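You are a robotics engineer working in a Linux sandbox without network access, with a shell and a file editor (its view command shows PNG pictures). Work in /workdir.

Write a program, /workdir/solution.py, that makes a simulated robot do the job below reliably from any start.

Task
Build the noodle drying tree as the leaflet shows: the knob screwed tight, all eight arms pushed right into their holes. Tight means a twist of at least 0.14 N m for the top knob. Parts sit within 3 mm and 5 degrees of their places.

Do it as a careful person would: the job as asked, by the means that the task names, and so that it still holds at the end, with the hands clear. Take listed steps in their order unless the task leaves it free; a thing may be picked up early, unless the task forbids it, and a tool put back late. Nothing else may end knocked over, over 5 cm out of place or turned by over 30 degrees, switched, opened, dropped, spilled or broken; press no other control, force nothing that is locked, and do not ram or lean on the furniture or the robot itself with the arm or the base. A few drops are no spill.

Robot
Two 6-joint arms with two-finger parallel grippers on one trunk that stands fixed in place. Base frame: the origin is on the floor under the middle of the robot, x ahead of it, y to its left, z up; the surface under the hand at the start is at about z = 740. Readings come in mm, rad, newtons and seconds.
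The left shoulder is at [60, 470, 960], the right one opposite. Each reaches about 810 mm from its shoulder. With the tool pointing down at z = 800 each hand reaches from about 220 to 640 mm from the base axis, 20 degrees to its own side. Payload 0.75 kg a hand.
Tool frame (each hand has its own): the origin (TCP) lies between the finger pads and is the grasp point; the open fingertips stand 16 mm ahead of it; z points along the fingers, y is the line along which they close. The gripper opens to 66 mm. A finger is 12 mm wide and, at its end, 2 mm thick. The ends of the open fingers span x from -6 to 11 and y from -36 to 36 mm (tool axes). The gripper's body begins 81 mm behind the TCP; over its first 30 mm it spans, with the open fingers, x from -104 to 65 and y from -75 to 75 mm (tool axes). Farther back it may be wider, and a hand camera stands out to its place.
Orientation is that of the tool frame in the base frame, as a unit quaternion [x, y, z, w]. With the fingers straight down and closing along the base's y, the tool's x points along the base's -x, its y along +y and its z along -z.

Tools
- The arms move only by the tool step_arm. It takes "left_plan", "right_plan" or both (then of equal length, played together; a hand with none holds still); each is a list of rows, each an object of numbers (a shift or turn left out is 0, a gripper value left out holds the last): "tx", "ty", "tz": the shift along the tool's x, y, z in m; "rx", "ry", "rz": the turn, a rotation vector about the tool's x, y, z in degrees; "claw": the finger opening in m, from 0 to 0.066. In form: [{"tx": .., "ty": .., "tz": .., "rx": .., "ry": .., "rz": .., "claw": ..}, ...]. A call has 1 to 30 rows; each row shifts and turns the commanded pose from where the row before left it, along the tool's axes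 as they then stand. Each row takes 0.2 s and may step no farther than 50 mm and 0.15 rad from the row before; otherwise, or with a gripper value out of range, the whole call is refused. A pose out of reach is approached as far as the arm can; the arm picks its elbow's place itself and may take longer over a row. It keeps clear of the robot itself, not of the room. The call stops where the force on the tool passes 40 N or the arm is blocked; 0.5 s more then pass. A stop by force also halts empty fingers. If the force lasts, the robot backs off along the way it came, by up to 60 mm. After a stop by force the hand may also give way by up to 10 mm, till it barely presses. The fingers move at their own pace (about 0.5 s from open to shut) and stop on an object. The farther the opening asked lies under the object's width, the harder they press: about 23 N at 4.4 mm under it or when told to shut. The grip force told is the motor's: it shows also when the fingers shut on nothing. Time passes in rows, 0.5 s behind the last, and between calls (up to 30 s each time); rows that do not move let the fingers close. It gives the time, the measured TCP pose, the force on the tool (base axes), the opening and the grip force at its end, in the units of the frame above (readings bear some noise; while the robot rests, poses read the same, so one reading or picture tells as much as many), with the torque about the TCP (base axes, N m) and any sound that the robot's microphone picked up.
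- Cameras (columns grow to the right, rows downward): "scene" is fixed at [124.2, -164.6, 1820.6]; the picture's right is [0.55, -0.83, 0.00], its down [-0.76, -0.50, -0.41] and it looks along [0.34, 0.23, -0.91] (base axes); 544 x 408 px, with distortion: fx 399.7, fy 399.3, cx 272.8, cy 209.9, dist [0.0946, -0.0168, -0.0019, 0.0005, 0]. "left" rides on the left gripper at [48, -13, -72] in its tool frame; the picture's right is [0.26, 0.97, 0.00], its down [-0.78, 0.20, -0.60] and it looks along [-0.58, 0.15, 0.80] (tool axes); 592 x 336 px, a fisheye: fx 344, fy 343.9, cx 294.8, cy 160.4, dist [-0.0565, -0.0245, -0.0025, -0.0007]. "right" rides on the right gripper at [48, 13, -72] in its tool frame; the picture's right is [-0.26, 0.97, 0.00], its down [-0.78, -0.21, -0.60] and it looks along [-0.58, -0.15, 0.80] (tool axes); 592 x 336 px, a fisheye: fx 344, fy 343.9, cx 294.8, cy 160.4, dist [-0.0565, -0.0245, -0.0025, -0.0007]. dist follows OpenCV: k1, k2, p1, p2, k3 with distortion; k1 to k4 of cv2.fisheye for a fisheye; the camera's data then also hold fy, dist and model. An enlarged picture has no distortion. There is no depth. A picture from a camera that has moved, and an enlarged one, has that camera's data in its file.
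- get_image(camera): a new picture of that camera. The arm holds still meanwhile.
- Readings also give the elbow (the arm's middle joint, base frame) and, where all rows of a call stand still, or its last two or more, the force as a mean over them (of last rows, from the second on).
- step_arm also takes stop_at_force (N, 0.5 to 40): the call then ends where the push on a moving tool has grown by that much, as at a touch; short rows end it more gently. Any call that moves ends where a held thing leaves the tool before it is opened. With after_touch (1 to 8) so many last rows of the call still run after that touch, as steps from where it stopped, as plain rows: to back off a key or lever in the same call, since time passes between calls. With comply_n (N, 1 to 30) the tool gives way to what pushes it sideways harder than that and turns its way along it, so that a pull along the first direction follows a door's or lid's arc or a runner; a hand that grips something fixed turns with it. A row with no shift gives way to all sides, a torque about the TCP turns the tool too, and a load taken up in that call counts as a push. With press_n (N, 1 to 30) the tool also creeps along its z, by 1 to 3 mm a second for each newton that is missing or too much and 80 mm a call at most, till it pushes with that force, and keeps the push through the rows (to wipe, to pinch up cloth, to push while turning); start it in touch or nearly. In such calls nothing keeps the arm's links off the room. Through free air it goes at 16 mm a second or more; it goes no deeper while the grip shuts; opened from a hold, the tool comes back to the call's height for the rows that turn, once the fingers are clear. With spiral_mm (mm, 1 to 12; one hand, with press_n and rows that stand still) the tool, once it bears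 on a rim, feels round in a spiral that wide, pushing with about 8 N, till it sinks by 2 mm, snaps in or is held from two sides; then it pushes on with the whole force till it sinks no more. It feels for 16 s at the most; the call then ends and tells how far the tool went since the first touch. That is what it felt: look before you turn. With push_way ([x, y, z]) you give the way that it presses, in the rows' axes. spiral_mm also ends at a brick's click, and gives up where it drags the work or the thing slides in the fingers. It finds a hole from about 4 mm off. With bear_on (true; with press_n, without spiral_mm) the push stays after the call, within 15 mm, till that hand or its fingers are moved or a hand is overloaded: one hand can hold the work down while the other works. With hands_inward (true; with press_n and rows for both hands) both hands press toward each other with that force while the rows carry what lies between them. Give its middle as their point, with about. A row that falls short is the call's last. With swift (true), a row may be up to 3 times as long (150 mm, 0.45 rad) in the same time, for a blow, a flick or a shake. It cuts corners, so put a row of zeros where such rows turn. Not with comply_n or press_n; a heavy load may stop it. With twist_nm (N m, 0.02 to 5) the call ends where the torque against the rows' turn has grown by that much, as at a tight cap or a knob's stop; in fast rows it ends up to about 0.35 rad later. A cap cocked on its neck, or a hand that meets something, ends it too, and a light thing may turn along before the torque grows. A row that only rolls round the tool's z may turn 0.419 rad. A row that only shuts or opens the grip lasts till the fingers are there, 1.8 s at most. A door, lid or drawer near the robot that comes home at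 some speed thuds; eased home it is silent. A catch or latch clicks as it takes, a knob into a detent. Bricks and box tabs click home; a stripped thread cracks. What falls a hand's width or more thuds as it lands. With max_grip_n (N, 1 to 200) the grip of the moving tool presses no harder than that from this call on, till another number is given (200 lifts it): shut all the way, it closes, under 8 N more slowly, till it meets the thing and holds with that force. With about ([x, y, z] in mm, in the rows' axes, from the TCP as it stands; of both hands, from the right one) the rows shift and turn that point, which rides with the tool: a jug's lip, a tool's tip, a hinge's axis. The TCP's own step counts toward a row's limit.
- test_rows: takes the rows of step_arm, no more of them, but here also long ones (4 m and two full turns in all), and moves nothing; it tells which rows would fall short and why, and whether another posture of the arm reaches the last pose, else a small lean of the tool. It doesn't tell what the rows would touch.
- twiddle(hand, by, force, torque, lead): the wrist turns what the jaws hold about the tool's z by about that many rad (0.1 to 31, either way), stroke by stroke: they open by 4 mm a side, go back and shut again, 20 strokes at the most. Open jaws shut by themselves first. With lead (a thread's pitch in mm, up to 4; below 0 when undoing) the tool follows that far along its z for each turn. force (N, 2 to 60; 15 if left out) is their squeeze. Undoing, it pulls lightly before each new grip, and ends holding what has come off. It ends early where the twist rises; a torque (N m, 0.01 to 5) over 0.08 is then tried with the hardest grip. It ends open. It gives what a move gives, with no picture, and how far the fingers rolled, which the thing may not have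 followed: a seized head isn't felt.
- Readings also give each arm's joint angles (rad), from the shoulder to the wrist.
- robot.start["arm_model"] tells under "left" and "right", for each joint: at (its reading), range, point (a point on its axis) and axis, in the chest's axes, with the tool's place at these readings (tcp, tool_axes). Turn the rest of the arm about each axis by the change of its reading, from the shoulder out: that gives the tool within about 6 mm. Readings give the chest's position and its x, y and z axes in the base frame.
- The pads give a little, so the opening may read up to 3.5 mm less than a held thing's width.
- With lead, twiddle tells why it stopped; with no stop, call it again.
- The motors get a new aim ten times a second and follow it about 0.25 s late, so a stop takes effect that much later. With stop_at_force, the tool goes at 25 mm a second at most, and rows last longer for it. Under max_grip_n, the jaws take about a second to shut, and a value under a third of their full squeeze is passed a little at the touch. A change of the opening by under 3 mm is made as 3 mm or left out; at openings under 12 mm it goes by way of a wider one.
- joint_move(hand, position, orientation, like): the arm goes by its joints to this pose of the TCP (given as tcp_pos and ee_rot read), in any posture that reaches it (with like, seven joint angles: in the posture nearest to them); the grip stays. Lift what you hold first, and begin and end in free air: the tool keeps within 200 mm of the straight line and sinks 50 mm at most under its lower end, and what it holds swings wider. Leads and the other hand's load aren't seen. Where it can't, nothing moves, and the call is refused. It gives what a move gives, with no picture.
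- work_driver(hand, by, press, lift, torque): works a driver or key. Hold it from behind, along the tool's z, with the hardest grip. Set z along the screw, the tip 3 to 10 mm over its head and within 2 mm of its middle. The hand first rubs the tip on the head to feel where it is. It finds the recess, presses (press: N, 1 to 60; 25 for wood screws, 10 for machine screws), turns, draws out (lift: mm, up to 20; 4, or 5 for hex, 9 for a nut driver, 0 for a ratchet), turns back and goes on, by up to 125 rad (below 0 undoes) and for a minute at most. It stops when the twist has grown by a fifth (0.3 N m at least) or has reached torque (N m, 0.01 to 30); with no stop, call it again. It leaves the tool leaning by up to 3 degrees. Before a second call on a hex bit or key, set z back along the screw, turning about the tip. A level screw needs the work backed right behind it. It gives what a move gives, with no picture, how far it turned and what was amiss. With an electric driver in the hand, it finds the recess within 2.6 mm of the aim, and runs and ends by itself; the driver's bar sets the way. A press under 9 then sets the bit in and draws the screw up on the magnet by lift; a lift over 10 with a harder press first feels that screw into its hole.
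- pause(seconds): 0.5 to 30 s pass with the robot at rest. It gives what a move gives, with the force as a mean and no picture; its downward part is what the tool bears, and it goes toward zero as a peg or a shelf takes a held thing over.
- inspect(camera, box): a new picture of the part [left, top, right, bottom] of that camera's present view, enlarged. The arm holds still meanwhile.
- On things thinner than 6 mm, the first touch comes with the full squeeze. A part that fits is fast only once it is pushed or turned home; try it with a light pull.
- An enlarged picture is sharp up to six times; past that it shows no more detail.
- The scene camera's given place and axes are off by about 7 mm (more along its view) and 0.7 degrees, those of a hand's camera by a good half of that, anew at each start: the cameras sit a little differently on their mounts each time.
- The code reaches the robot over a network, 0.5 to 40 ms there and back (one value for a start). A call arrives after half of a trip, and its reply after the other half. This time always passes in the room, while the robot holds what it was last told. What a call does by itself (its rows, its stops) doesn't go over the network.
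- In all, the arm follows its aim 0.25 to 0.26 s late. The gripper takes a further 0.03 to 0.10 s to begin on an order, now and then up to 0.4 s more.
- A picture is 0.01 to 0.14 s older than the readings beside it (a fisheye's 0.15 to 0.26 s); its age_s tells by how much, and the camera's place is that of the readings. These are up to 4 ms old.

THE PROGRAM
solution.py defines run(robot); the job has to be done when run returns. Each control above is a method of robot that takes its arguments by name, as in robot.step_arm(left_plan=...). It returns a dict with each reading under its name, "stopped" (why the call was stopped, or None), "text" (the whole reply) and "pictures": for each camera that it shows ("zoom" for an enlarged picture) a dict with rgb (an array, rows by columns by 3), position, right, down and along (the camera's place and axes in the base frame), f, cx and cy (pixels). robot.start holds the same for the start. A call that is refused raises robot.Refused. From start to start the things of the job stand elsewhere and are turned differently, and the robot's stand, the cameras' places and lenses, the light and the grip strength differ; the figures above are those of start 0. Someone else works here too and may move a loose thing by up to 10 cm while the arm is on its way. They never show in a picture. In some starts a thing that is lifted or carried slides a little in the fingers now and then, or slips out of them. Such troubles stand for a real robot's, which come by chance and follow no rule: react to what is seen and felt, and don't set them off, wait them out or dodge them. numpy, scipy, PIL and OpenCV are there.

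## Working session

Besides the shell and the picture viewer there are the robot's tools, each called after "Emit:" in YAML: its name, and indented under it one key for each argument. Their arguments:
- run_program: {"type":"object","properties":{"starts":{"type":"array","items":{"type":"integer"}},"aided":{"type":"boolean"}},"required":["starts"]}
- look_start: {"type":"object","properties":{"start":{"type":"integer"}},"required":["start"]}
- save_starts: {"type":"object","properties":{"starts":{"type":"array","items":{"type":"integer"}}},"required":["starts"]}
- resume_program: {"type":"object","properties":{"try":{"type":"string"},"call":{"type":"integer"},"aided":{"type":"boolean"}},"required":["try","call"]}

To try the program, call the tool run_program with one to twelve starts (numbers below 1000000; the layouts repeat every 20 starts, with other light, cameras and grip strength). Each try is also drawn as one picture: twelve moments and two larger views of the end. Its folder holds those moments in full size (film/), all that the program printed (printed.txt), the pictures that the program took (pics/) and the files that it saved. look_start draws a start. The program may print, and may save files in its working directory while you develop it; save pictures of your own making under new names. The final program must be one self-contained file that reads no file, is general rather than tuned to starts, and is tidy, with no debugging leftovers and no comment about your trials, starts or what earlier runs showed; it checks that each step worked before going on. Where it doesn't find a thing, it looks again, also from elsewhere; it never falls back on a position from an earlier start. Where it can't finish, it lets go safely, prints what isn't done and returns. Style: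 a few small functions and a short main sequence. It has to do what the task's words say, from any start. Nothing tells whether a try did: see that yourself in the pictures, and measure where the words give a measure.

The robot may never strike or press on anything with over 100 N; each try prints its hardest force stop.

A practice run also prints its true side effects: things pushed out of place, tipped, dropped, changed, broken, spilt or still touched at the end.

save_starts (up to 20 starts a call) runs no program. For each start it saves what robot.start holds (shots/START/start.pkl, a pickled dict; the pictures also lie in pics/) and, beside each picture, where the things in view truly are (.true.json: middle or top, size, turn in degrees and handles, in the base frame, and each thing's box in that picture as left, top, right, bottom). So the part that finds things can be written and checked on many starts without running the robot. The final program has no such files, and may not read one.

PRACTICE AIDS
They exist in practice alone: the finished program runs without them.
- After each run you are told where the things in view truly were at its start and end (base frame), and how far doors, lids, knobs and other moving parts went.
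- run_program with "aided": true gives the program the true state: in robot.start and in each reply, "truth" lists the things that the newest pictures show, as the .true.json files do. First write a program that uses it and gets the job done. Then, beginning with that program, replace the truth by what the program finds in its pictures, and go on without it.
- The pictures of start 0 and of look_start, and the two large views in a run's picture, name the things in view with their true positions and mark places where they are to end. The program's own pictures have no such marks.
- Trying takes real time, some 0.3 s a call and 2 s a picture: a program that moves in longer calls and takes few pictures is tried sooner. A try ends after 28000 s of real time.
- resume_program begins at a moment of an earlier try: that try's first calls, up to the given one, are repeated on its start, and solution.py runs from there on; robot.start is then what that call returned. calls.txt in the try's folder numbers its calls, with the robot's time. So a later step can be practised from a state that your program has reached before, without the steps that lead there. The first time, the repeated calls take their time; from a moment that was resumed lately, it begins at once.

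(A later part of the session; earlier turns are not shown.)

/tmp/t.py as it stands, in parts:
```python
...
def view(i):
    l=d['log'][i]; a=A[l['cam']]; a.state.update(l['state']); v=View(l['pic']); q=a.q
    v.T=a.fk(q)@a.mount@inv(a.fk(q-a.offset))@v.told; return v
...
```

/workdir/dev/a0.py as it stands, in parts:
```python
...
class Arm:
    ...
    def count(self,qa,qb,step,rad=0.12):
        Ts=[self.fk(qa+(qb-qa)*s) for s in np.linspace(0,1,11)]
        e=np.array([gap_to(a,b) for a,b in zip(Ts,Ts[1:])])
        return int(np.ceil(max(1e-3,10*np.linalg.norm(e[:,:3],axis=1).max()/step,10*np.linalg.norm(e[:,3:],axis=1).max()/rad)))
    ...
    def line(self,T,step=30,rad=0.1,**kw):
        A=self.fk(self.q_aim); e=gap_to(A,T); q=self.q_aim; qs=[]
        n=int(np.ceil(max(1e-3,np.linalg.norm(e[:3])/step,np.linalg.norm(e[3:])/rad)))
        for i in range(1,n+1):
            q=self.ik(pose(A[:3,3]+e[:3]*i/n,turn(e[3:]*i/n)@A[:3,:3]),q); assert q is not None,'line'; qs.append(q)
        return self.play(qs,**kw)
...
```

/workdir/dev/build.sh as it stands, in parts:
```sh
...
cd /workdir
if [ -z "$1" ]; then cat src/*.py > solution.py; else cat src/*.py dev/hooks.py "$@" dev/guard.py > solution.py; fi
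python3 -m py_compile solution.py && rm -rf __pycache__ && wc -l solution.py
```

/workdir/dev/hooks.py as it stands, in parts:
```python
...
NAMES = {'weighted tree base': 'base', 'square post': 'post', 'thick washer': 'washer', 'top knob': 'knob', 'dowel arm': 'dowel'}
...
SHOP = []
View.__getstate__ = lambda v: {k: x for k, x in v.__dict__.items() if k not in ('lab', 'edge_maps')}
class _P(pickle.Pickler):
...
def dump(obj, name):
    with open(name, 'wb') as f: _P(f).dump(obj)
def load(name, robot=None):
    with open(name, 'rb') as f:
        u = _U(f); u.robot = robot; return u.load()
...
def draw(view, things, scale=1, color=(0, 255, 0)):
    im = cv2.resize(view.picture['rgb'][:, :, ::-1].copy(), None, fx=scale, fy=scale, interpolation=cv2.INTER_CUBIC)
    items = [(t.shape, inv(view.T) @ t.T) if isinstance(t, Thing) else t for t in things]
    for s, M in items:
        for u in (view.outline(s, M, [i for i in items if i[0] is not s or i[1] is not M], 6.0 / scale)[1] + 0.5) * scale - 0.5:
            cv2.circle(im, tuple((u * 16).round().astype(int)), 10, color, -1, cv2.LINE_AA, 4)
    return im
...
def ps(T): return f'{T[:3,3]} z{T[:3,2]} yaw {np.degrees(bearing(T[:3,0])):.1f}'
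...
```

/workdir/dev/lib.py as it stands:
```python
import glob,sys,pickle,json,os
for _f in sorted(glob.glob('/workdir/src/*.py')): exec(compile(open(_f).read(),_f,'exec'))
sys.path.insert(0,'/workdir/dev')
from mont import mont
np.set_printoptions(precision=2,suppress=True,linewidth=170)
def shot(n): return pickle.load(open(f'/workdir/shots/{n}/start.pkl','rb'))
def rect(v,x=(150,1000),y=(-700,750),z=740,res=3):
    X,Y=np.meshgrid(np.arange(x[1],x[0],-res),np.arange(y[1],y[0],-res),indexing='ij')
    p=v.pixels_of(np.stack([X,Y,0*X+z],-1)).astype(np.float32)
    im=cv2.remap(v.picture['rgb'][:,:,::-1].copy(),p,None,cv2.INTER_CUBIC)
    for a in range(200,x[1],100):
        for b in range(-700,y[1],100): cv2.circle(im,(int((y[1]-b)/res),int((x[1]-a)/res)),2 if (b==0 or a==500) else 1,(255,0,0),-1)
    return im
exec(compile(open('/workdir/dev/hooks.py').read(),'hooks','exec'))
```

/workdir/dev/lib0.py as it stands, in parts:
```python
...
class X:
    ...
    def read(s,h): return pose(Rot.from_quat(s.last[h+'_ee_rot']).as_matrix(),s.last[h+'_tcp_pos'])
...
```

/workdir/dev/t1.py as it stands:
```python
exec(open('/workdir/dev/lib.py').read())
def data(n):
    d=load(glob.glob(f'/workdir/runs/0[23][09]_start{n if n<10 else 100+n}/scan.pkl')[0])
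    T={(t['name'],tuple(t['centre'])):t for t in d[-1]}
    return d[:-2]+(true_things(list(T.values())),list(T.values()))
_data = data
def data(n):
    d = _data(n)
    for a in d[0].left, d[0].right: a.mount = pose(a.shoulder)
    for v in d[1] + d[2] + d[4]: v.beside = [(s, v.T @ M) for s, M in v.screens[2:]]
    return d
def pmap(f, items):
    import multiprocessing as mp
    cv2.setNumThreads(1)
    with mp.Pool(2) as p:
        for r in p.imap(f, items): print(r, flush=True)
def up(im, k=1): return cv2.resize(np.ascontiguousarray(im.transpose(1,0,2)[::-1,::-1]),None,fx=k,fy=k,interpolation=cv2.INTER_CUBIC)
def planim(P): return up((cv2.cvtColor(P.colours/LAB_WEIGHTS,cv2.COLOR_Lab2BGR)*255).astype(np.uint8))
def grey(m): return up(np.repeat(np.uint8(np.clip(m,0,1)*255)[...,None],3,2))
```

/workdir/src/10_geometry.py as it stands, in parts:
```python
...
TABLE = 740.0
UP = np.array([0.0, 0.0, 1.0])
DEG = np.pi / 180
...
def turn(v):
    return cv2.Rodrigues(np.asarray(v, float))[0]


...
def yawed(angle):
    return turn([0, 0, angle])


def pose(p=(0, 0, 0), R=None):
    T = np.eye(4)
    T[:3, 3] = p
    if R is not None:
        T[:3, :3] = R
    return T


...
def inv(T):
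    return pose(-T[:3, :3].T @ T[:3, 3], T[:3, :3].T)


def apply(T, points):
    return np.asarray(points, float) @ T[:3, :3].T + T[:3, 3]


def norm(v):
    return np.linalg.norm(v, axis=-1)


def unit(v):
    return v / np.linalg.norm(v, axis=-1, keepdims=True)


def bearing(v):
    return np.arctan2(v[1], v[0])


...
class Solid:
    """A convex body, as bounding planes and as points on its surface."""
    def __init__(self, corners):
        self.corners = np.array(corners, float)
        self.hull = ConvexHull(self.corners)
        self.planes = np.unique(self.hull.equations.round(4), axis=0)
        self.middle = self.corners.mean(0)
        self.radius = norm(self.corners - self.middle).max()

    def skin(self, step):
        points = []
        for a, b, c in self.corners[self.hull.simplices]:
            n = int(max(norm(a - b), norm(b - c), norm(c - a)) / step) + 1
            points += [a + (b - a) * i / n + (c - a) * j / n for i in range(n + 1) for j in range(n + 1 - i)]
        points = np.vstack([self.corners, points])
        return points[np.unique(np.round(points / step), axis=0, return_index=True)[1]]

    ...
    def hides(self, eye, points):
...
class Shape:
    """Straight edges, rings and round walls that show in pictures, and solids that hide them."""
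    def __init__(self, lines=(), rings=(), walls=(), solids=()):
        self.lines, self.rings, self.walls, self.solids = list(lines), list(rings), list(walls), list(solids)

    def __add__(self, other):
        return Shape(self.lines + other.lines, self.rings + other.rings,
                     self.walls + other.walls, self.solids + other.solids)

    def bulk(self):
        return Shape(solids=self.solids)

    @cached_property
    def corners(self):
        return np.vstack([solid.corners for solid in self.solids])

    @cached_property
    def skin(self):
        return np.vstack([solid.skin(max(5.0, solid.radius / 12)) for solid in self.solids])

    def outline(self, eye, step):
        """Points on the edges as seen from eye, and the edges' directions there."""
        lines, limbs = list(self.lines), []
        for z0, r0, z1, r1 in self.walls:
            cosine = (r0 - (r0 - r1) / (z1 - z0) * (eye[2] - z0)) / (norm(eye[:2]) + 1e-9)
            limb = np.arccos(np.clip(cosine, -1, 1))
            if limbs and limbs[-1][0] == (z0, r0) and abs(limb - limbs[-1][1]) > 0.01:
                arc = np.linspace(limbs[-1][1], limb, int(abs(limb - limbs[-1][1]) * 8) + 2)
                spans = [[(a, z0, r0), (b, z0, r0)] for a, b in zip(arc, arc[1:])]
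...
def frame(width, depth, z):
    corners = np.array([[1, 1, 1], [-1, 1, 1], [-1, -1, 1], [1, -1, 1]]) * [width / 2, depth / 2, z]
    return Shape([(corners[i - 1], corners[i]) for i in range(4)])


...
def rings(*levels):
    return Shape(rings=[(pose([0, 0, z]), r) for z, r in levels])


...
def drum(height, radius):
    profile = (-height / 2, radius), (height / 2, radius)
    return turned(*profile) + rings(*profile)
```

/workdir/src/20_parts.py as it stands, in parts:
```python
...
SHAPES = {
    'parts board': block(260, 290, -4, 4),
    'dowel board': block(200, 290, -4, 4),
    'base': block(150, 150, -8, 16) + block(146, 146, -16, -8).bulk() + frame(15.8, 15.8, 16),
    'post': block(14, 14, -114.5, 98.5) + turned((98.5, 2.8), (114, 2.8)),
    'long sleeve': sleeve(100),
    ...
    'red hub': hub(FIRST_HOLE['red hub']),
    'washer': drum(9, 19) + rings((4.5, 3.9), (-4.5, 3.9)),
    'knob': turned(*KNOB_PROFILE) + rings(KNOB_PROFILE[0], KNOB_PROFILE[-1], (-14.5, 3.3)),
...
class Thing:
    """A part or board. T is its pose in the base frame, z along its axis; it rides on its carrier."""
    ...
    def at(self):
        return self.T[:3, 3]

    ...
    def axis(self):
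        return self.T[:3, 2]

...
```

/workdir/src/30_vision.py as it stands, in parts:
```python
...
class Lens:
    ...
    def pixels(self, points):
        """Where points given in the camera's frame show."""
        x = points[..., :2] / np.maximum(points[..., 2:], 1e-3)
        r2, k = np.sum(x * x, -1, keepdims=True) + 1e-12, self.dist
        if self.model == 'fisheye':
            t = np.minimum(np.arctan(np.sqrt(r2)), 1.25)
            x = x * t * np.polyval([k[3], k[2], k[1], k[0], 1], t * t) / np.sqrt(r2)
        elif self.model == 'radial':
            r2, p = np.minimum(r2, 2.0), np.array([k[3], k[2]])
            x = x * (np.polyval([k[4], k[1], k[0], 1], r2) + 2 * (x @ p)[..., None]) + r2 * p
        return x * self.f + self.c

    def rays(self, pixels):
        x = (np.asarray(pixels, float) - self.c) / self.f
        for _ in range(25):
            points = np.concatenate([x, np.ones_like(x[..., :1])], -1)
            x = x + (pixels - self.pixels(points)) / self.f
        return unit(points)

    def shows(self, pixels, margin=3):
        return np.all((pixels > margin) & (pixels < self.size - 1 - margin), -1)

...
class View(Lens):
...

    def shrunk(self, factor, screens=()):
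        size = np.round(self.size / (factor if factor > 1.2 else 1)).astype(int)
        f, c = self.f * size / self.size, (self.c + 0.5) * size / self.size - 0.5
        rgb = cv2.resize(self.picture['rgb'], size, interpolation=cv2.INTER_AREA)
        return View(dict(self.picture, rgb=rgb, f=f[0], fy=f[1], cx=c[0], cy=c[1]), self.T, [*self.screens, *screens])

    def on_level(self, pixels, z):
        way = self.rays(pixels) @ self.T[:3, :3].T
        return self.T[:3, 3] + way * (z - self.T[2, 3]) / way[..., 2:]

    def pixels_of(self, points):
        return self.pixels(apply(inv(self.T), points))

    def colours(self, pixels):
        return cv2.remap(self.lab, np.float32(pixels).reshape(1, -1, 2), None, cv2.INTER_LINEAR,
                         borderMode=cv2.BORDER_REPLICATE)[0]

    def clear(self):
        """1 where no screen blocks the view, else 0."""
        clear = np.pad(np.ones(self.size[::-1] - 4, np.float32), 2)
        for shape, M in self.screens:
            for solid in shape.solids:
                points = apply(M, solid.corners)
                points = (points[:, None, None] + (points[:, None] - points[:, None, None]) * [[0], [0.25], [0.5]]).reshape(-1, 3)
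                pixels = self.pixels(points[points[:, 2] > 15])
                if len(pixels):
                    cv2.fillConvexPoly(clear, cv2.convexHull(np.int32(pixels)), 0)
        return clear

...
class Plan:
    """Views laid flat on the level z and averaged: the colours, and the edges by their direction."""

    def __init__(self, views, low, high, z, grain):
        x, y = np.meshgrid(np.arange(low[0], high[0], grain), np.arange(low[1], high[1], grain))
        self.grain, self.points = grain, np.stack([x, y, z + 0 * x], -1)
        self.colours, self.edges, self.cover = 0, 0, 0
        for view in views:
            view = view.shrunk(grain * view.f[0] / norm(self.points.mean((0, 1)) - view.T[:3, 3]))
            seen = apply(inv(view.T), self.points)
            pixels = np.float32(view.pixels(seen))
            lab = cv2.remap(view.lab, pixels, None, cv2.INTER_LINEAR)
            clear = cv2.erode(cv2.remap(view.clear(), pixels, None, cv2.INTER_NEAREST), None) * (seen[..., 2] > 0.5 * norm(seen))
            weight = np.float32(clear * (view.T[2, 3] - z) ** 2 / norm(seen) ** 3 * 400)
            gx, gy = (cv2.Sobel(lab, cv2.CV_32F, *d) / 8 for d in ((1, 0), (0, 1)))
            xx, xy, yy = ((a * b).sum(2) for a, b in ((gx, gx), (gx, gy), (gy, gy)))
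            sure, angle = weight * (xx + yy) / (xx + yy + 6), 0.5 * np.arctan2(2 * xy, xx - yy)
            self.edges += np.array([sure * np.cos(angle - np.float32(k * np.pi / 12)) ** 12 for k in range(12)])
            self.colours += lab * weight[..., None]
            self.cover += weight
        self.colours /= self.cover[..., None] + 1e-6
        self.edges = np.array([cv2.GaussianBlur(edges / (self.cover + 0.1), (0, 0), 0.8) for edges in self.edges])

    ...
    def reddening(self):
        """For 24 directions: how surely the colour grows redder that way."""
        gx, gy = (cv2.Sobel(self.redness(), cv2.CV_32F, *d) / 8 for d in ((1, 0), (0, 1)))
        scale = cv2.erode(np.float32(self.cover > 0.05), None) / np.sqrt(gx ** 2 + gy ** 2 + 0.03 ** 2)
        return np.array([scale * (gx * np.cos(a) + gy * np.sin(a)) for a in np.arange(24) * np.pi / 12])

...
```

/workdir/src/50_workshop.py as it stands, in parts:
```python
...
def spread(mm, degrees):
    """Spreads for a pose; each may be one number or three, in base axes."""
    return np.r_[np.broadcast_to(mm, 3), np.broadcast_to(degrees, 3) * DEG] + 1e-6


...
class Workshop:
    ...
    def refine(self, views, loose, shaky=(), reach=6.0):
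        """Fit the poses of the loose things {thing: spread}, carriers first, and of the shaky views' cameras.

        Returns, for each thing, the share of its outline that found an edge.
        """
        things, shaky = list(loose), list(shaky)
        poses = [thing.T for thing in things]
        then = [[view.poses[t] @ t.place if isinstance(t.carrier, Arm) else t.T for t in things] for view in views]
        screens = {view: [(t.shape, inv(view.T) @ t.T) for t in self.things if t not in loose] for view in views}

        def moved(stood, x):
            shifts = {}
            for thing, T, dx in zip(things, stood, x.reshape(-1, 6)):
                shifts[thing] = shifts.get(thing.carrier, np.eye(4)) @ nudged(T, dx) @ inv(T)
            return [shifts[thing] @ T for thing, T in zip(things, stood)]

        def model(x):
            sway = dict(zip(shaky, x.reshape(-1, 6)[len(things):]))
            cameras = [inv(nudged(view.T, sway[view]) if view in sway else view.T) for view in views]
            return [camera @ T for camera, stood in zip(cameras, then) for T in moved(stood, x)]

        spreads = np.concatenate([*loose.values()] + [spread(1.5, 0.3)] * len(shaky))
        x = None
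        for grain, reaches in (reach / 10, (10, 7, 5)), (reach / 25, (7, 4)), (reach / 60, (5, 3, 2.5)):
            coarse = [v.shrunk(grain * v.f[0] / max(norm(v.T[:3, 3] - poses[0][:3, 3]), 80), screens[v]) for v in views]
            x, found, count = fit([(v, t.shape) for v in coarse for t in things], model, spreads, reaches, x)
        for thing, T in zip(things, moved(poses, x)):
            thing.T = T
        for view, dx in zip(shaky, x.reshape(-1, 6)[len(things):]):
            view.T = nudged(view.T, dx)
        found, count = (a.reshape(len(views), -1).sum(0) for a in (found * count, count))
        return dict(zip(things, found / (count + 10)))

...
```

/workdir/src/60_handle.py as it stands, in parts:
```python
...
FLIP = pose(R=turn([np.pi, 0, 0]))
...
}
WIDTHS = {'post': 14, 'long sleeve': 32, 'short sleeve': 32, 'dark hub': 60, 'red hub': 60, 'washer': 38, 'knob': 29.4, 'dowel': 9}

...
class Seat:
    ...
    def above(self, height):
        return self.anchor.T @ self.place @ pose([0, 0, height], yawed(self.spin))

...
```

View /tmp/a.png

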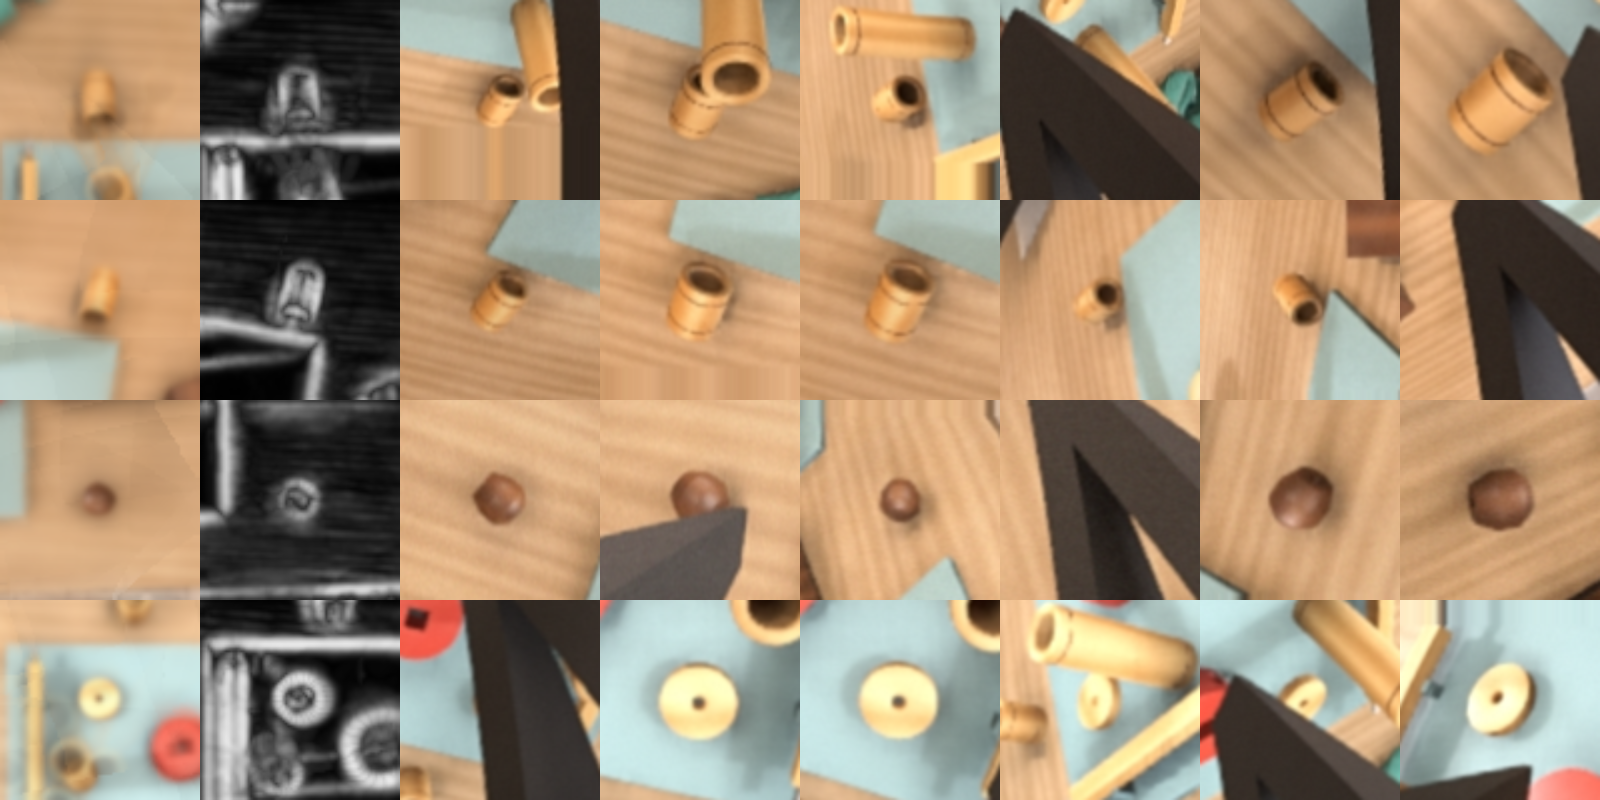

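```bash
cd /workdir; python3 - <<'E'
def sub(f,a,b,n=1):
    s=open(f).read(); assert s.count(a)>=1,(f,a); open(f,'w').write(s.replace(a,b) if n==0 else s.replace(a,b,n))
f='src/30_vision.py'
sub(f,'''    def colours(self, pixels):
        return cv2.remap(self.lab, np.float32(pixels).reshape(1, -1, 2), None, cv2.INTER_LINEAR,
                         borderMode=cv2.BORDER_REPLICATE)[0]

''','')
sub(f,'''    def on_level(self, pixels, z):
        way = self.rays(pixels) @ self.T[:3, :3].T
        return self.T[:3, 3] + way * (z - self.T[2, 3]) / way[..., 2:]

''','')
sub(f,'''    def rays(self, pixels):
        x = (np.asarray(pixels, float) - self.c) / self.f
        for _ in range(25):
            points = np.concatenate([x, np.ones_like(x[..., :1])], -1)
            x = x + (pixels - self.pixels(points)) / self.f
        return unit(points)

''','')
sub(f,'''        elif self.model == 'radial':
            r2, p = np.minimum(r2, 2.0), np.array([k[3], k[2]])
            x = x * (np.polyval([k[4], k[1], k[0], 1], r2) + 2 * (x @ p)[..., None]) + r2 * p
''','')
sub(f,'''    def clear(self):
        """1 where no screen blocks the view, else 0."""
        clear = np.pad(np.ones(self.size[::-1] - 4, np.float32), 2)
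        for shape, M in self.screens:
            for solid in shape.solids:
                points = apply(M, solid.corners)
                points = (points[:, None, None] + (points[:, None] - points[:, None, None]) * [[0], [0.25], [0.5]]).reshape(-1, 3)
                pixels = self.pixels(points[points[:, 2] > 15])
''','''    @cached_property
    def clear(self):
        """1 where no screen blocks the view, else 0."""
        clear = np.pad(np.ones(self.size[::-1] - 4, np.float32), 2)
        for shape, M in self.screens:
            for solid in shape.solids:
                points = apply(M, solid.skin)
                pixels = self.pixels(points[points[:, 2] > 15])
''')
sub(f,"view.clear()","view.clear")
sub(f,"def __init__(self, views, low, high, z, grain):","def __init__(self, views, low, high, z, grain, hidden=()):")
sub(f,"view = view.shrunk(grain * view.f[0] / norm(self.points.mean((0, 1)) - view.T[:3, 3]))","view = view.shrunk(grain * view.f[0] / norm(self.points.mean((0, 1)) - view.T[:3, 3]), hidden)")
sub(f,"def shrunk(self, factor, screens=()):","def shrunk(self, factor, hidden=()):\n        \"\"\"A coarser copy, with the shapes at the hidden poses (base frame) as further screens.\"\"\"")
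sub(f,"self.T, [*self.screens, *screens])","self.T,\n                    self.screens + [(shape, inv(self.T) @ T) for shape, T in hidden])")
f='src/50_workshop.py'
sub(f,"        screens = {view: [(t.shape, inv(view.T) @ t.T) for t in self.things if t not in loose] for view in views}\n","        hidden = [(t.shape, t.T) for t in self.things if t not in loose]\n")
sub(f,", screens[v]) for v",", hidden) for v")
f='src/10_geometry.py'
sub(f,'''    def skin(self, step):
        points = []
''','''    @cached_property
    def skin(self):
        points, step = [], max(5.0, self.radius / 12)
''')
sub(f,"solid.skin(max(5.0, solid.radius / 12)) for","solid.skin for")
sub('dev/hooks.py',"('lab', 'edge_maps')","('lab', 'clear')")
E
cat > src/57_search.py <<'E'


# ---------------------------------------------------------------- looking for a part

LYING = turn([0, np.pi / 2, 0])
REDNESS = {'red hub': (0.55, 2), 'dark hub': (0.1, 0.55), 'knob': (0.15, 0.6), 'washer': (-0.1, 0.5), 'base': (0.15, 0.8)}


def resting_axes(kind):
    """The ways a part can rest on the table: its axes, and the yaws in degrees that look different from above."""
    standing = (np.eye(3), range(0, 90, 15) if 'hub' in kind else [0])
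    lying = (LYING, range(0, 180, 4 if kind in ('post', 'dowel') else 12))
    return {'post': [lying], 'dowel': [lying], 'washer': [standing], 'base': [(np.eye(3), range(0, 90, 4))]}.get(kind, [standing, lying])


def from_above(shape, R):
    eye = 400 * R[2]
    points, ways = shape.outline(eye, 3)
    seen = ~np.any([solid.hides(eye, points) for solid in shape.solids], 0)
    return points[seen] @ R.T, ways[seen] @ R.T


def guesses(shop, views, kind, low, high):
    """Poses at which a part's outline and colour show from above, on the table or on a board."""
    known = [(t.shape, t.T) for t in shop.things if 'board' not in t.kind] + shop.keep_out
    for R, yaws in resting_axes(kind):
        points, ways = from_above(SHAPES[kind], R)
        z = TABLE + 4 - (SHAPES[kind].corners @ R[2]).min()
        plan = Plan(views, low, high, z + np.median(points[:, 2]), 2.5, known)
        least, most = REDNESS.get(kind, (0.0, 0.6))
        redness = cv2.blur(plan.redness(), (5, 5))
        sectors = [np.cos(bearing((points / np.ptp(points, axis=0).clip(1)).T) - k * np.pi / 2) > 0.7 for k in range(4)]
        scores = np.array([np.prod([plan.scores(plan.edges, points[s] @ Y.T, ways[s] @ Y.T) for s in sectors], 0)
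                           for Y in map(yawed, np.radians(yaws))]) * (redness > least) * (redness < most)
        for _ in range(3):
            k, row, column = np.unravel_index(scores.argmax(), scores.shape)
            if scores.max() > 0.1 ** 4:
                yield pose([*plan.points[row, column, :2], z], yawed(yaws[k] * DEG) @ R)
            scores[:, norm(plan.points - plan.points[row, column]) < 25] = 0


def best_views(views, point, count=6):
    def merit(view):
        pixel = view.pixels_of(point)
        seen = view.shows(pixel, 20) and view.clear[int(pixel[1]), int(pixel[0])]
        return seen * view.f[0] / norm(point - view.T[:3, 3])
    return [view for view in sorted(views, key=merit, reverse=True)[:count] if merit(view)]


def spot(shop, views, kind, low, high):
    """The part of that kind which the views bear out best, and how well they do."""
    best = 0.0, None
    for T in guesses(shop, views, kind, low, high):
        near = best_views(views, T[:3, 3])
        sides = [np.eye(4), FLIP] if kind in ('knob', 'post') else [np.eye(4)]
        for part in [Thing(kind, T @ side) for side in sides if len(near) > 1]:
            found = shop.refine(near, {part: spread(4, [6, 6, 15])})[part]
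            best = max(best, (found, part), key=lambda option: option[0])
    return best
E
cat > dev/t6.py <<'E'
import os; os.environ['OPENBLAS_NUM_THREADS']='1'
exec(open('/workdir/dev/t1.py').read())
def one(n):
    shop,views,extra,scene,sweep,th,raw=load(f'/tmp/cal{n}.pkl'); t0=time.time(); out=f'{n}'
    B=shop['parts board']; Bt=[t for t in th if t.kind=='parts board'][0]; G=B.T@inv(Bt.T)
    x=shop['dowel board'].at[0]+120
    shop.keep_out=[(Shape(solids=[Solid([(x+dx,y,z) for dx,z in((0,740),(155,1010),(400,740),(400,1010)) for y in (-620,0)])]),np.eye(4))]
    vs=views[:8]+sweep
    for kind in ('post','red hub','dark hub','long sleeve','washer','short sleeve','knob'):
        f,t=spot(shop,vs,kind,B.at[:2]-[260,290],B.at[:2]+[340,240])
        u=[u for u in th if u.kind==kind][0]; d=norm((apply(G,u.at)-t.at)[:2]); tilt=[r['tilt'] for r in raw if NAMES.get(r['name'],r['name'])==kind][0]
        out+=f' | {f:.2f} {d:.0f} {np.degrees(np.arccos(t.axis[2])):.0f}/{tilt}'+('X' if kind=='post' and t.axis[0]<0 else '')
        shop.things.append(t)
    dump((shop,views,extra,scene,sweep,th,raw),f'/tmp/sur{n}.pkl')
    return out+f' t={time.time()-t0:.0f}'
if __name__=='__main__': pmap(one,range(20))
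E
python3 dev/t2.py >/dev/null; python3 dev/t6.py
```

```text
0 | 0.78 1 90/90 | 0.76 1 11/12 | 0.71 1 9/10 | 0.77 0 0/0 | 0.58 0 11/0 | 0.60 1 89/90 | 0.79 0 2/0 t=16
1 | 0.77 17 90/90X | 0.72 1 1/0 | 0.72 1 1/0 | 0.73 1 1/0 | 0.49 1 11/0 | 0.62 1 2/0 | 0.73 0 88/90 t=15
2 | 0.76 0 90/90 | 0.64 1 1/0 | 0.70 0 1/0 | 0.70 1 0/0 | 0.46 1 7/0 | 0.67 1 2/0 | 0.74 0 5/0 t=15
3 | 0.82 1 90/90 | 0.69 1 0/0 | 0.67 0 0/0 | 0.76 0 1/0 | 0.63 1 5/0 | 0.62 0 1/0 | 0.81 1 2/0 t=14
4 | 0.59 164 90/90X | 0.66 1 1/0 | 0.73 0 1/0 | 0.73 0 1/0 | 0.61 0 3/0 | 0.65 1 4/0 | 0.78 0 6/0 t=15
5 | 0.85 1 90/90 | 0.68 1 0/0 | 0.68 2 1/0 | 0.72 2 0/0 | 0.55 1 7/0 | 0.61 2 3/0 | 0.75 3 2/0 t=15
6 | 0.56 18 92/90X | 0.69 1 1/0 | 0.69 2 1/0 | 0.69 2 0/0 | 0.50 2 9/0 | 0.48 4 92/90 | 0.74 1 1/0 t=14
7 | 0.78 1 90/90 | 0.67 2 16/15 | 0.71 2 1/0 | 0.73 0 0/0 | 0.51 0 8/0 | 0.60 2 2/0 | 0.78 1 3/0 t=15
8 | 0.82 16 90/90X | 0.71 2 1/0 | 0.74 1 1/0 | 0.78 2 0/0 | 0.55 1 6/0 | 0.63 2 1/0 | 0.79 3 1/0 t=16
9 | 0.82 1 90/90 | 0.66 1 15/14 | 0.74 0 0/0 | 0.76 0 0/0 | 0.51 1 7/0 | 0.63 1 17/18 | 0.73 1 3/0 t=16
10 | 0.82 17 90/90X | 0.71 1 12/11 | 0.69 1 1/0 | 0.75 1 1/0 | 0.57 1 6/0 | 0.65 2 1/0 | 0.81 1 3/0 t=15
11 | 0.44 20 86/90 | 0.73 2 0/0 | 0.75 2 0/0 | 0.72 1 0/0 | 0.54 1 5/0 | 0.72 3 2/0 | 0.79 2 2/0 t=15
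12 | 0.44 215 88/90X | 0.65 1 0/0 | 0.68 0 1/0 | 0.69 0 0/0 | 0.51 1 7/0 | 0.64 2 3/0 | 0.74 2 1/0 t=15
13 | 0.87 0 90/90 | 0.71 1 0/0 | 0.77 2 1/0 | 0.76 2 1/0 | 0.57 1 4/0 | 0.81 1 2/0 | 0.82 1 2/0 t=15
14 | 0.74 0 90/90 | 0.66 2 1/0 | 0.64 2 10/11 | 0.72 1 1/0 | 0.54 0 9/0 | 0.60 2 2/0 | 0.75 1 3/0 t=16
15 | 0.88 17 90/90X | 0.78 1 0/0 | 0.74 1 0/0 | 0.81 1 0/0 | 0.70 0 8/12 | 0.68 2 2/0 | 0.83 1 3/0 t=15
16 | 0.77 1 90/90 | 0.67 1 1/0 | 0.64 0 0/0 | 0.67 0 0/0 | 0.56 0 5/0 | 0.69 1 3/0 | 0.76 1 91/90 t=15
17 | 0.44 1 85/90 | 0.64 1 1/0 | 0.62 2 11/12 | 0.71 0 0/0 | 0.45 12 3/0 | 0.69 0 2/0 | 0.81 0 3/0 t=15
18 | 0.78 17 90/90X | 0.73 1 0/0 | 0.67 2 1/0 | 0.77 1 0/0 | 0.63 1 13/16 | 0.64 2 0/0 | 0.72 2 16/0 t=15
19 | 0.76 17 90/90X | 0.73 0 0/0 | 0.76 0 1/0 | 0.75 0 1/0 | 0.64 0 5/0 | 0.68 1 1/0 | 0.78 1 2/0 t=15
```

```bash
cd /workdir; ls runs/019_start4/dbg | grep -i -e washer; ls runs/019_start4/pics | tail -12; cat > /tmp/b.py <<'E'
exec(open('/workdir/dev/t1.py').read())
row=[]
for n in (0,3,10,14):
    shop,views,extra,scene,sweep,th,raw=load(f'/tmp/sur{n}.pkl'); t=shop['washer']; print(ps(t.T))
    r=[]
    for v in best_views(views+sweep,t.at):
        px=v.pixels_of(t.at)
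        r.append(cv2.getRectSubPix(draw(v,[t],4),(250,250),tuple((px+.5)*4)))
    row.append(np.hstack(r))
cv2.imwrite('/tmp/a.png',np.vstack(row))
E
python3 /tmp/b.py
```

```text
0274_0washer.jpg
0274_1washer.jpg
0274_2washer.jpg
326_scene.json
326_scene.png
331_scene.json
331_scene.png
335_zoom.json
335_zoom.png
351_zoom.json
351_zoom.png
355_zoom.json
355_zoom.png
356_left.json
356_left.png
[520.34 357.1  753.4 ] z[-0.18 -0.06  0.98] yaw -0.6
[488.38 425.85 753.17] z[-0.08 -0.03  1.  ] yaw -0.1
[477.81 414.51 753.02] z[-0.09 -0.06  0.99] yaw -0.2
[513.65 380.16 754.42] z[-0.13 -0.09  0.99] yaw -0.5
```

View /tmp/a.png

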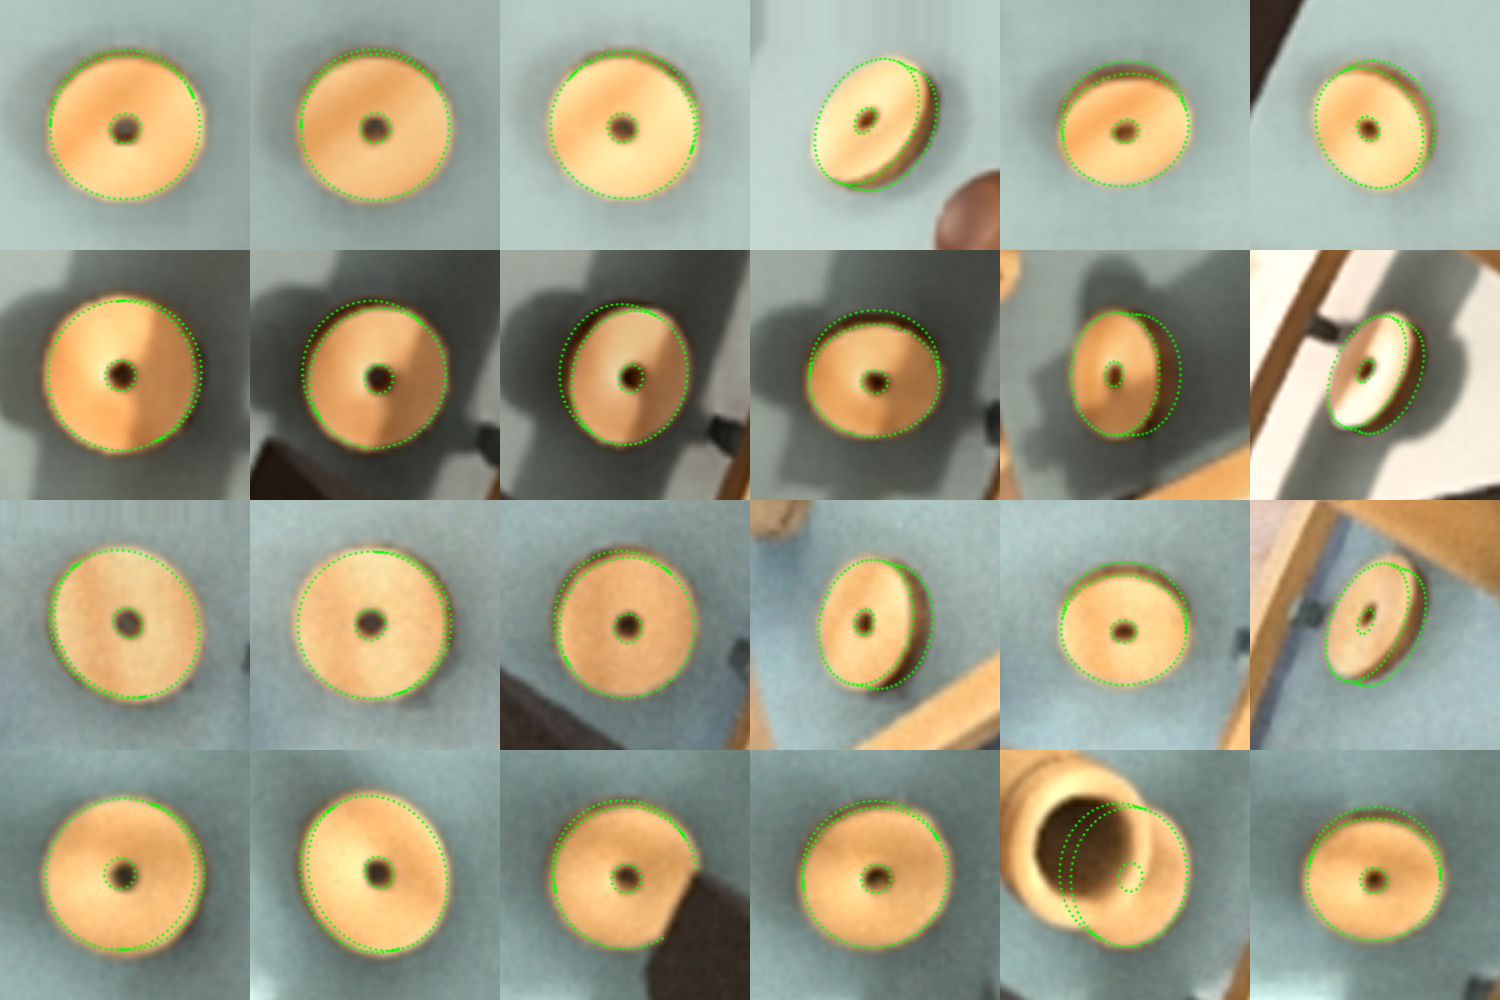

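```bash
cd /workdir; cat > /tmp/b.py <<'E'
import os; os.environ['OPENBLAS_NUM_THREADS']='1'
exec(open('/workdir/dev/t1.py').read())
D=[load(f'/tmp/sur{n}.pkl') for n in (2,3,8,10,13,14)]
print({r['name']:(r.get('size'),r['foot_top_z']) for r in D[1][-1]})
def score(a):
    r,h,rh=a; F=[];TI=[];Z=[]
    for shop,views,extra,scene,sweep,th,raw in D:
        t=shop['washer']; T=t.T; t.shape=drum(h,r)+rings((h/2,rh),(-h/2,rh)); t.T=pose(t.at)
        F.append(shop.refine(best_views(views+sweep,t.at),{t:spread(3,6)},reach=4)[t]); TI.append(np.degrees(np.arccos(t.axis[2]))); Z.append(t.at[2]-h/2); t.T=T
    return f'{a} found {np.mean(F):.3f} tilt {np.mean(TI):.1f} foot {np.mean(Z):.1f}'
pmap(score,[(r,h,rh) for r in (19,19.5,20,20.5) for h in (7,8,9) for rh in (3.5,)]+[(20,8,3.0),(20,8,4),(20,10,3.5)])
E
python3 /tmp/b.py
```

```text
{'weighted tree base': ([150.0, 150.0, 32.0], [740.0, 772.0]), 'square post': ([14.0, 14.0, 229.0], [758.0, 772.0]), 'long sleeve': ([32.0, 32.0, 100.0], [748.0, 848.0]), 'dark hub': ([60.0, 60.0, 24.0], [748.0, 772.0]), 'short sleeve': ([32.0, 32.0, 40.0], [740.0, 780.0]), 'red hub': ([60.0, 60.0, 24.0], [748.0, 772.0]), 'thick washer': ([40.0, 38.0, 9.0], [748.0, 757.0]), 'dowel arm': ([140.0, 9.0, 9.0], [758.0, 767.0]), 'top knob': ([30.0, 29.0, 29.0], [748.0, 777.0])}
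(19, 7, 3.5) found 0.584 tilt 6.2 foot 750.6
(19, 8, 3.5) found 0.591 tilt 6.3 foot 749.6
(19, 9, 3.5) found 0.592 tilt 6.4 foot 748.7
(19.5, 7, 3.5) found 0.715 tilt 3.5 foot 750.4
(19.5, 8, 3.5) found 0.713 tilt 3.4 foot 749.5
(19.5, 9, 3.5) found 0.711 tilt 3.6 foot 748.5
(20, 7, 3.5) found 0.775 tilt 1.6 foot 750.3
(20, 8, 3.5) found 0.752 tilt 2.0 foot 749.3
(20, 9, 3.5) found 0.748 tilt 2.5 foot 748.2
(20.5, 7, 3.5) found 0.711 tilt 2.4 foot 750.1
(20.5, 8, 3.5) found 0.687 tilt 2.5 foot 749.2
(20.5, 9, 3.5) found 0.694 tilt 3.1 foot 747.8
(20, 8, 3.0) found 0.762 tilt 2.7 foot 749.2
(20, 8, 4) found 0.715 tilt 1.5 foot 749.4
(20, 10, 3.5) found 0.787 tilt 3.4 foot 746.9
```

```bash
cd /workdir; sed -i "s/'washer': drum(9, 19) + rings((4.5, 3.9), (-4.5, 3.9))/'washer': drum(9, 20) + rings((4.5, 3.3), (-4.5, 3.3))/" src/20_parts.py; sed -i "s/'washer': 38,/'washer': 40,/" src/60_handle.py
cat > /tmp/b.py <<'E'
import os; os.environ['OPENBLAS_NUM_THREADS']='1'
exec(open('/workdir/dev/t1.py').read())
ims=[]
for n in range(20):
    shop,views,extra,scene,sweep,th,raw=load(f'/tmp/sur{n}.pkl'); b=shop['base']
    plan=Plan(views,(130,-400),(b.at[0]-110,400),TABLE,4)
    e=plan.edges[0].mean(0); r=plan.reddening()[0].mean(0); x=plan.points[0,:,0]; s=e*r
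    k=s.argmax(); s2=s.copy(); s2[max(k-4,0):k+5]=0
    print(n,x[e.argmax()],x[r.argmax()],x[k],'%.2f %.2f'%(s[k],s2.max()),'base-edge %.0f'%(b.at[0]-x[k]))
    plan=Plan(views,(100,-500),(480,500),TABLE,4); im=planim(plan).copy(); cv2.line(im,(100,int((480-x[k])/4)),(150,int((480-x[k])/4)),(0,255,0)); ims.append(im)
cv2.imwrite('/tmp/a.png',cv2.resize(np.vstack([np.hstack(ims[i:i+4]) for i in range(0,20,4)]),None,fx=1.5,fy=1.5))
E
python3 /tmp/b.py
```

```text
0 326.0 326.0 326.0 0.50 0.02 base-edge 237
1 282.0 278.0 282.0 0.28 0.02 base-edge 275
2 234.0 230.0 234.0 0.56 0.01 base-edge 237
3 222.0 222.0 222.0 0.56 0.04 base-edge 216
4 234.0 230.0 230.0 0.53 0.02 base-edge 249
5 278.0 278.0 278.0 0.54 0.03 base-edge 213
6 286.0 282.0 282.0 0.51 0.04 base-edge 228
7 286.0 282.0 282.0 0.20 0.08 base-edge 298
8 286.0 286.0 286.0 0.38 0.03 base-edge 210
9 238.0 234.0 234.0 0.54 0.04 base-edge 246
10 234.0 234.0 234.0 0.59 0.01 base-edge 217
11 190.0 182.0 182.0 0.21 0.01 base-edge 276
12 282.0 278.0 278.0 0.38 0.04 base-edge 312
13 282.0 278.0 282.0 0.52 0.02 base-edge 218
14 282.0 278.0 278.0 0.48 0.03 base-edge 231
15 230.0 226.0 230.0 0.56 0.01 base-edge 196
16 282.0 282.0 282.0 0.53 0.01 base-edge 219
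17 338.0 334.0 334.0 0.38 0.06 base-edge 184
18 274.0 270.0 270.0 0.28 0.03 base-edge 211
19 226.0 226.0 226.0 0.49 0.01 base-edge 216
```

View /tmp/a.png

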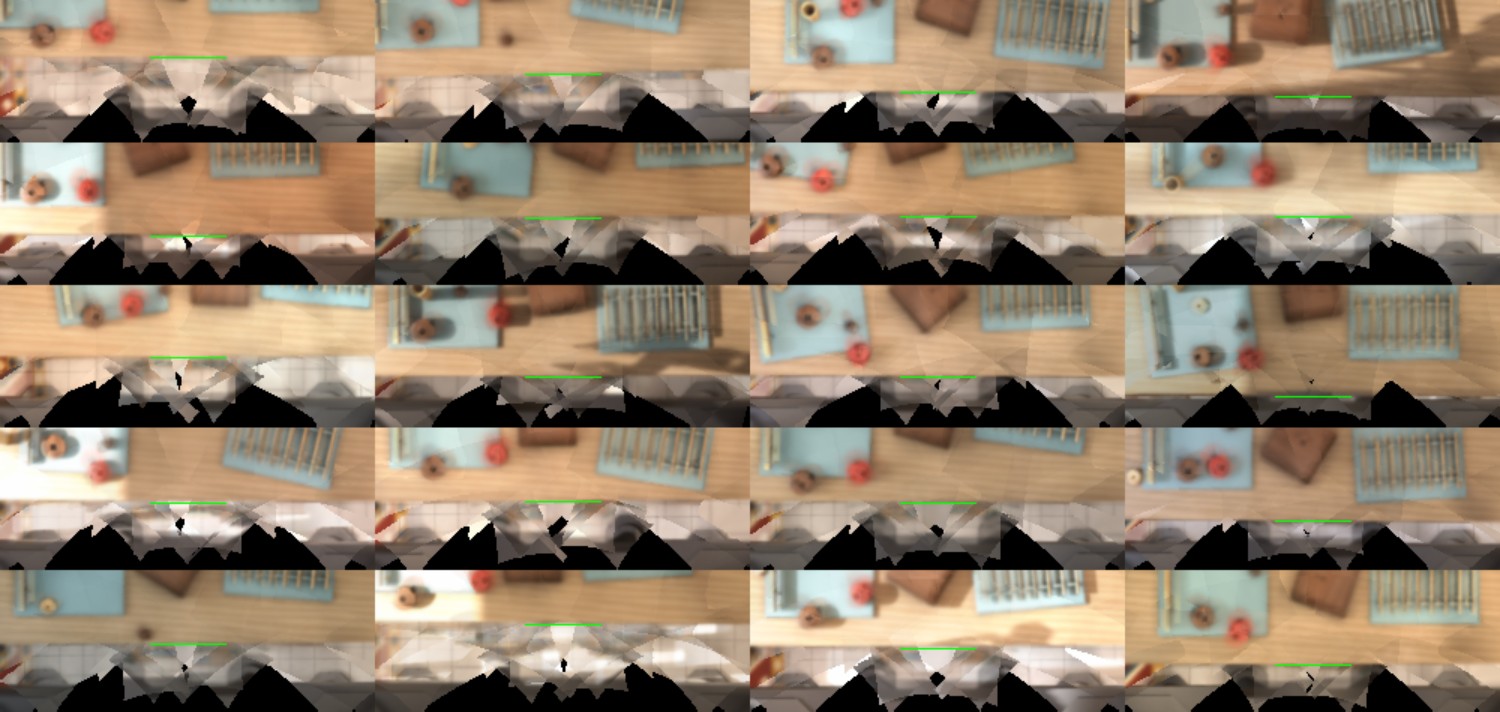

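```bash
cd /workdir; cat > /tmp/b.py <<'E'
import os; os.environ['OPENBLAS_NUM_THREADS']='1'
exec(open('/workdir/dev/t1.py').read())
E=[326,282,234,222,230,278,282,282,286,234,234,182,278,282,278,230,282,334,270,226]
ims=[]
for n in range(20):
    shop,views,extra,scene,sweep,th,raw=load(f'/tmp/sur{n}.pkl'); b=shop['base']; edge=E[n]
    def best(things):
        hulls=[ConvexHull(apply(t.T,t.shape.corners)[:,:2]).equations for t in things]
        rim=frame(150,150,0).outline(UP,15)[0]*1.04@b.T[:3,:3].T
        X=np.array([(x,y,756) for x in range(330,600,8) for y in range(-200,220,8)],float)
        P=(b.at+(X-b.at)[:,None]*np.linspace(0,1,10)[:,None])[:,:,None]+rim
        c=np.min([P[...,0]-edge]+[(P[...,:2]@h[:,:2].T+h[:,2]).max(-1) for h in hulls],0).min(-1)
        ok=(c.min(1)>=np.minimum(c[:,0]-1,6))&(c[:,-1]>6)
        X=X[ok]; dl=norm((X-shop.left.shoulder)[:,:2]); dr=norm((X-shop.right.shoulder)[:,:2])
        return f'L {X[dl.argmin()][:2]} {dl.min():.0f}/{dr[dl.argmin()]:.0f}  R {dr.min():.0f}/{dl[dr.argmin()]:.0f}',X[dl.argmin()]
    oth=[t for t in shop.things if t is not b and t.kind!='post']
    s,X=best(oth); k=shop['knob']
    print(n,s,' || boards only',best([t for t in oth if 'board' in t.kind])[0],'knob %.0f/%.0f'%(norm((k.at-shop.left.shoulder)[:2]),norm((k.at-shop.right.shoulder)[:2])))
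    im=np.full((170,330,3),255,np.uint8); px=lambda P:np.int32(np.c_[(600-P[:,1])/3.6,(780-P[:,0])/3.6])
    for t in shop.things: cv2.polylines(im,[cv2.convexHull(px(apply(t.T,t.shape.corners)))],True,(0,0,255) if t.kind=='knob' else (0,0,0))
    cv2.polylines(im,[cv2.convexHull(px(apply(pose(X,b.T[:3,:3]),b.shape.corners)))],True,(0,160,0)); cv2.polylines(im,[px(np.array([[edge,600],[edge,-600]]))],False,(255,0,0)); cv2.putText(im,str(n),(300,20),0,.6,(0,0,0))
    ims.append(im)
cv2.imwrite('/tmp/a.png',np.vstack([np.hstack(ims[i:i+4]) for i in range(0,20,4)]))
E
python3 /tmp/b.py
```

```text
0 L [426.  96.] 523/674  R 628/565  || boards only L [426. 120.] 506/694  R 628/565 knob 479/875
1 L [474. 128.] 537/727  R 682/574  || boards only L [378. 120.] 473/670  R 615/522 knob 448/689
2 L [338.  16.] 532/560  R 503/599  || boards only L [338.  16.] 532/560  R 503/599 knob 514/750
3 L [330. 128.] 436/656  R 584/501  || boards only L [330. 128.] 436/656  R 584/501 knob 453/803
4 L [338. 112.] 453/645  R 553/539  || boards only L [338. 112.] 453/645  R 553/539 knob 453/906
5 L [386. -24.] 592/552  R 502/646  || boards only L [386. -24.] 592/552  R 502/646 knob 570/684
6 L [386. 128.] 472/681  R 579/565  || boards only L [386. 128.] 472/681  R 579/565 knob 468/814
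7 L [394. -16.] 590/564  R 544/610  || boards only L [394.  16.] 564/590  R 544/610 knob 537/791
8 L [378. -40.] 601/535  R 485/656  || boards only L [378. -40.] 601/535  R 485/656 knob 570/662
9 L [330.  32.] 515/570  R 542/542  || boards only L [330.  72.] 481/606  R 542/542 knob 443/838
10 L [346.  64.] 497/606  R 543/557  || boards only L [346.  64.] 497/606  R 543/557 knob 389/763
11 L [338.  56.] 499/595  R 535/549  || boards only L [330.  56.] 494/591  R 535/549 knob 422/721
12 L [378.  56.] 522/615  R 567/567  || boards only L [378.  56.] 522/615  R 567/567 knob 454/773
13 L [370.  48.] 524/604  R 556/570  || boards only L [370.  80.] 498/631  R 556/570 knob 540/804
14 L [386.  72.] 514/632  R 577/577  || boards only L [386.  72.] 514/632  R 577/577 knob 523/808
15 L [346.  48.] 510/592  R 550/550  || boards only L [346.  48.] 510/592  R 550/550 knob 493/802
16 L [394.  56.] 532/623  R 590/564  || boards only L [394.  56.] 532/623  R 590/564 knob 434/632
17 L [426.  96.] 523/674  R 621/571  || boards only L [426. 128.] 501/701  R 621/571 knob 543/934
18 L [386.  56.] 527/619  R 579/565  || boards only L [386.  56.] 527/619  R 579/565 knob 518/833
19 L [330.  16.] 528/556  R 501/584  || boards only L [330.  16.] 528/556  R 501/584 knob 521/742
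```

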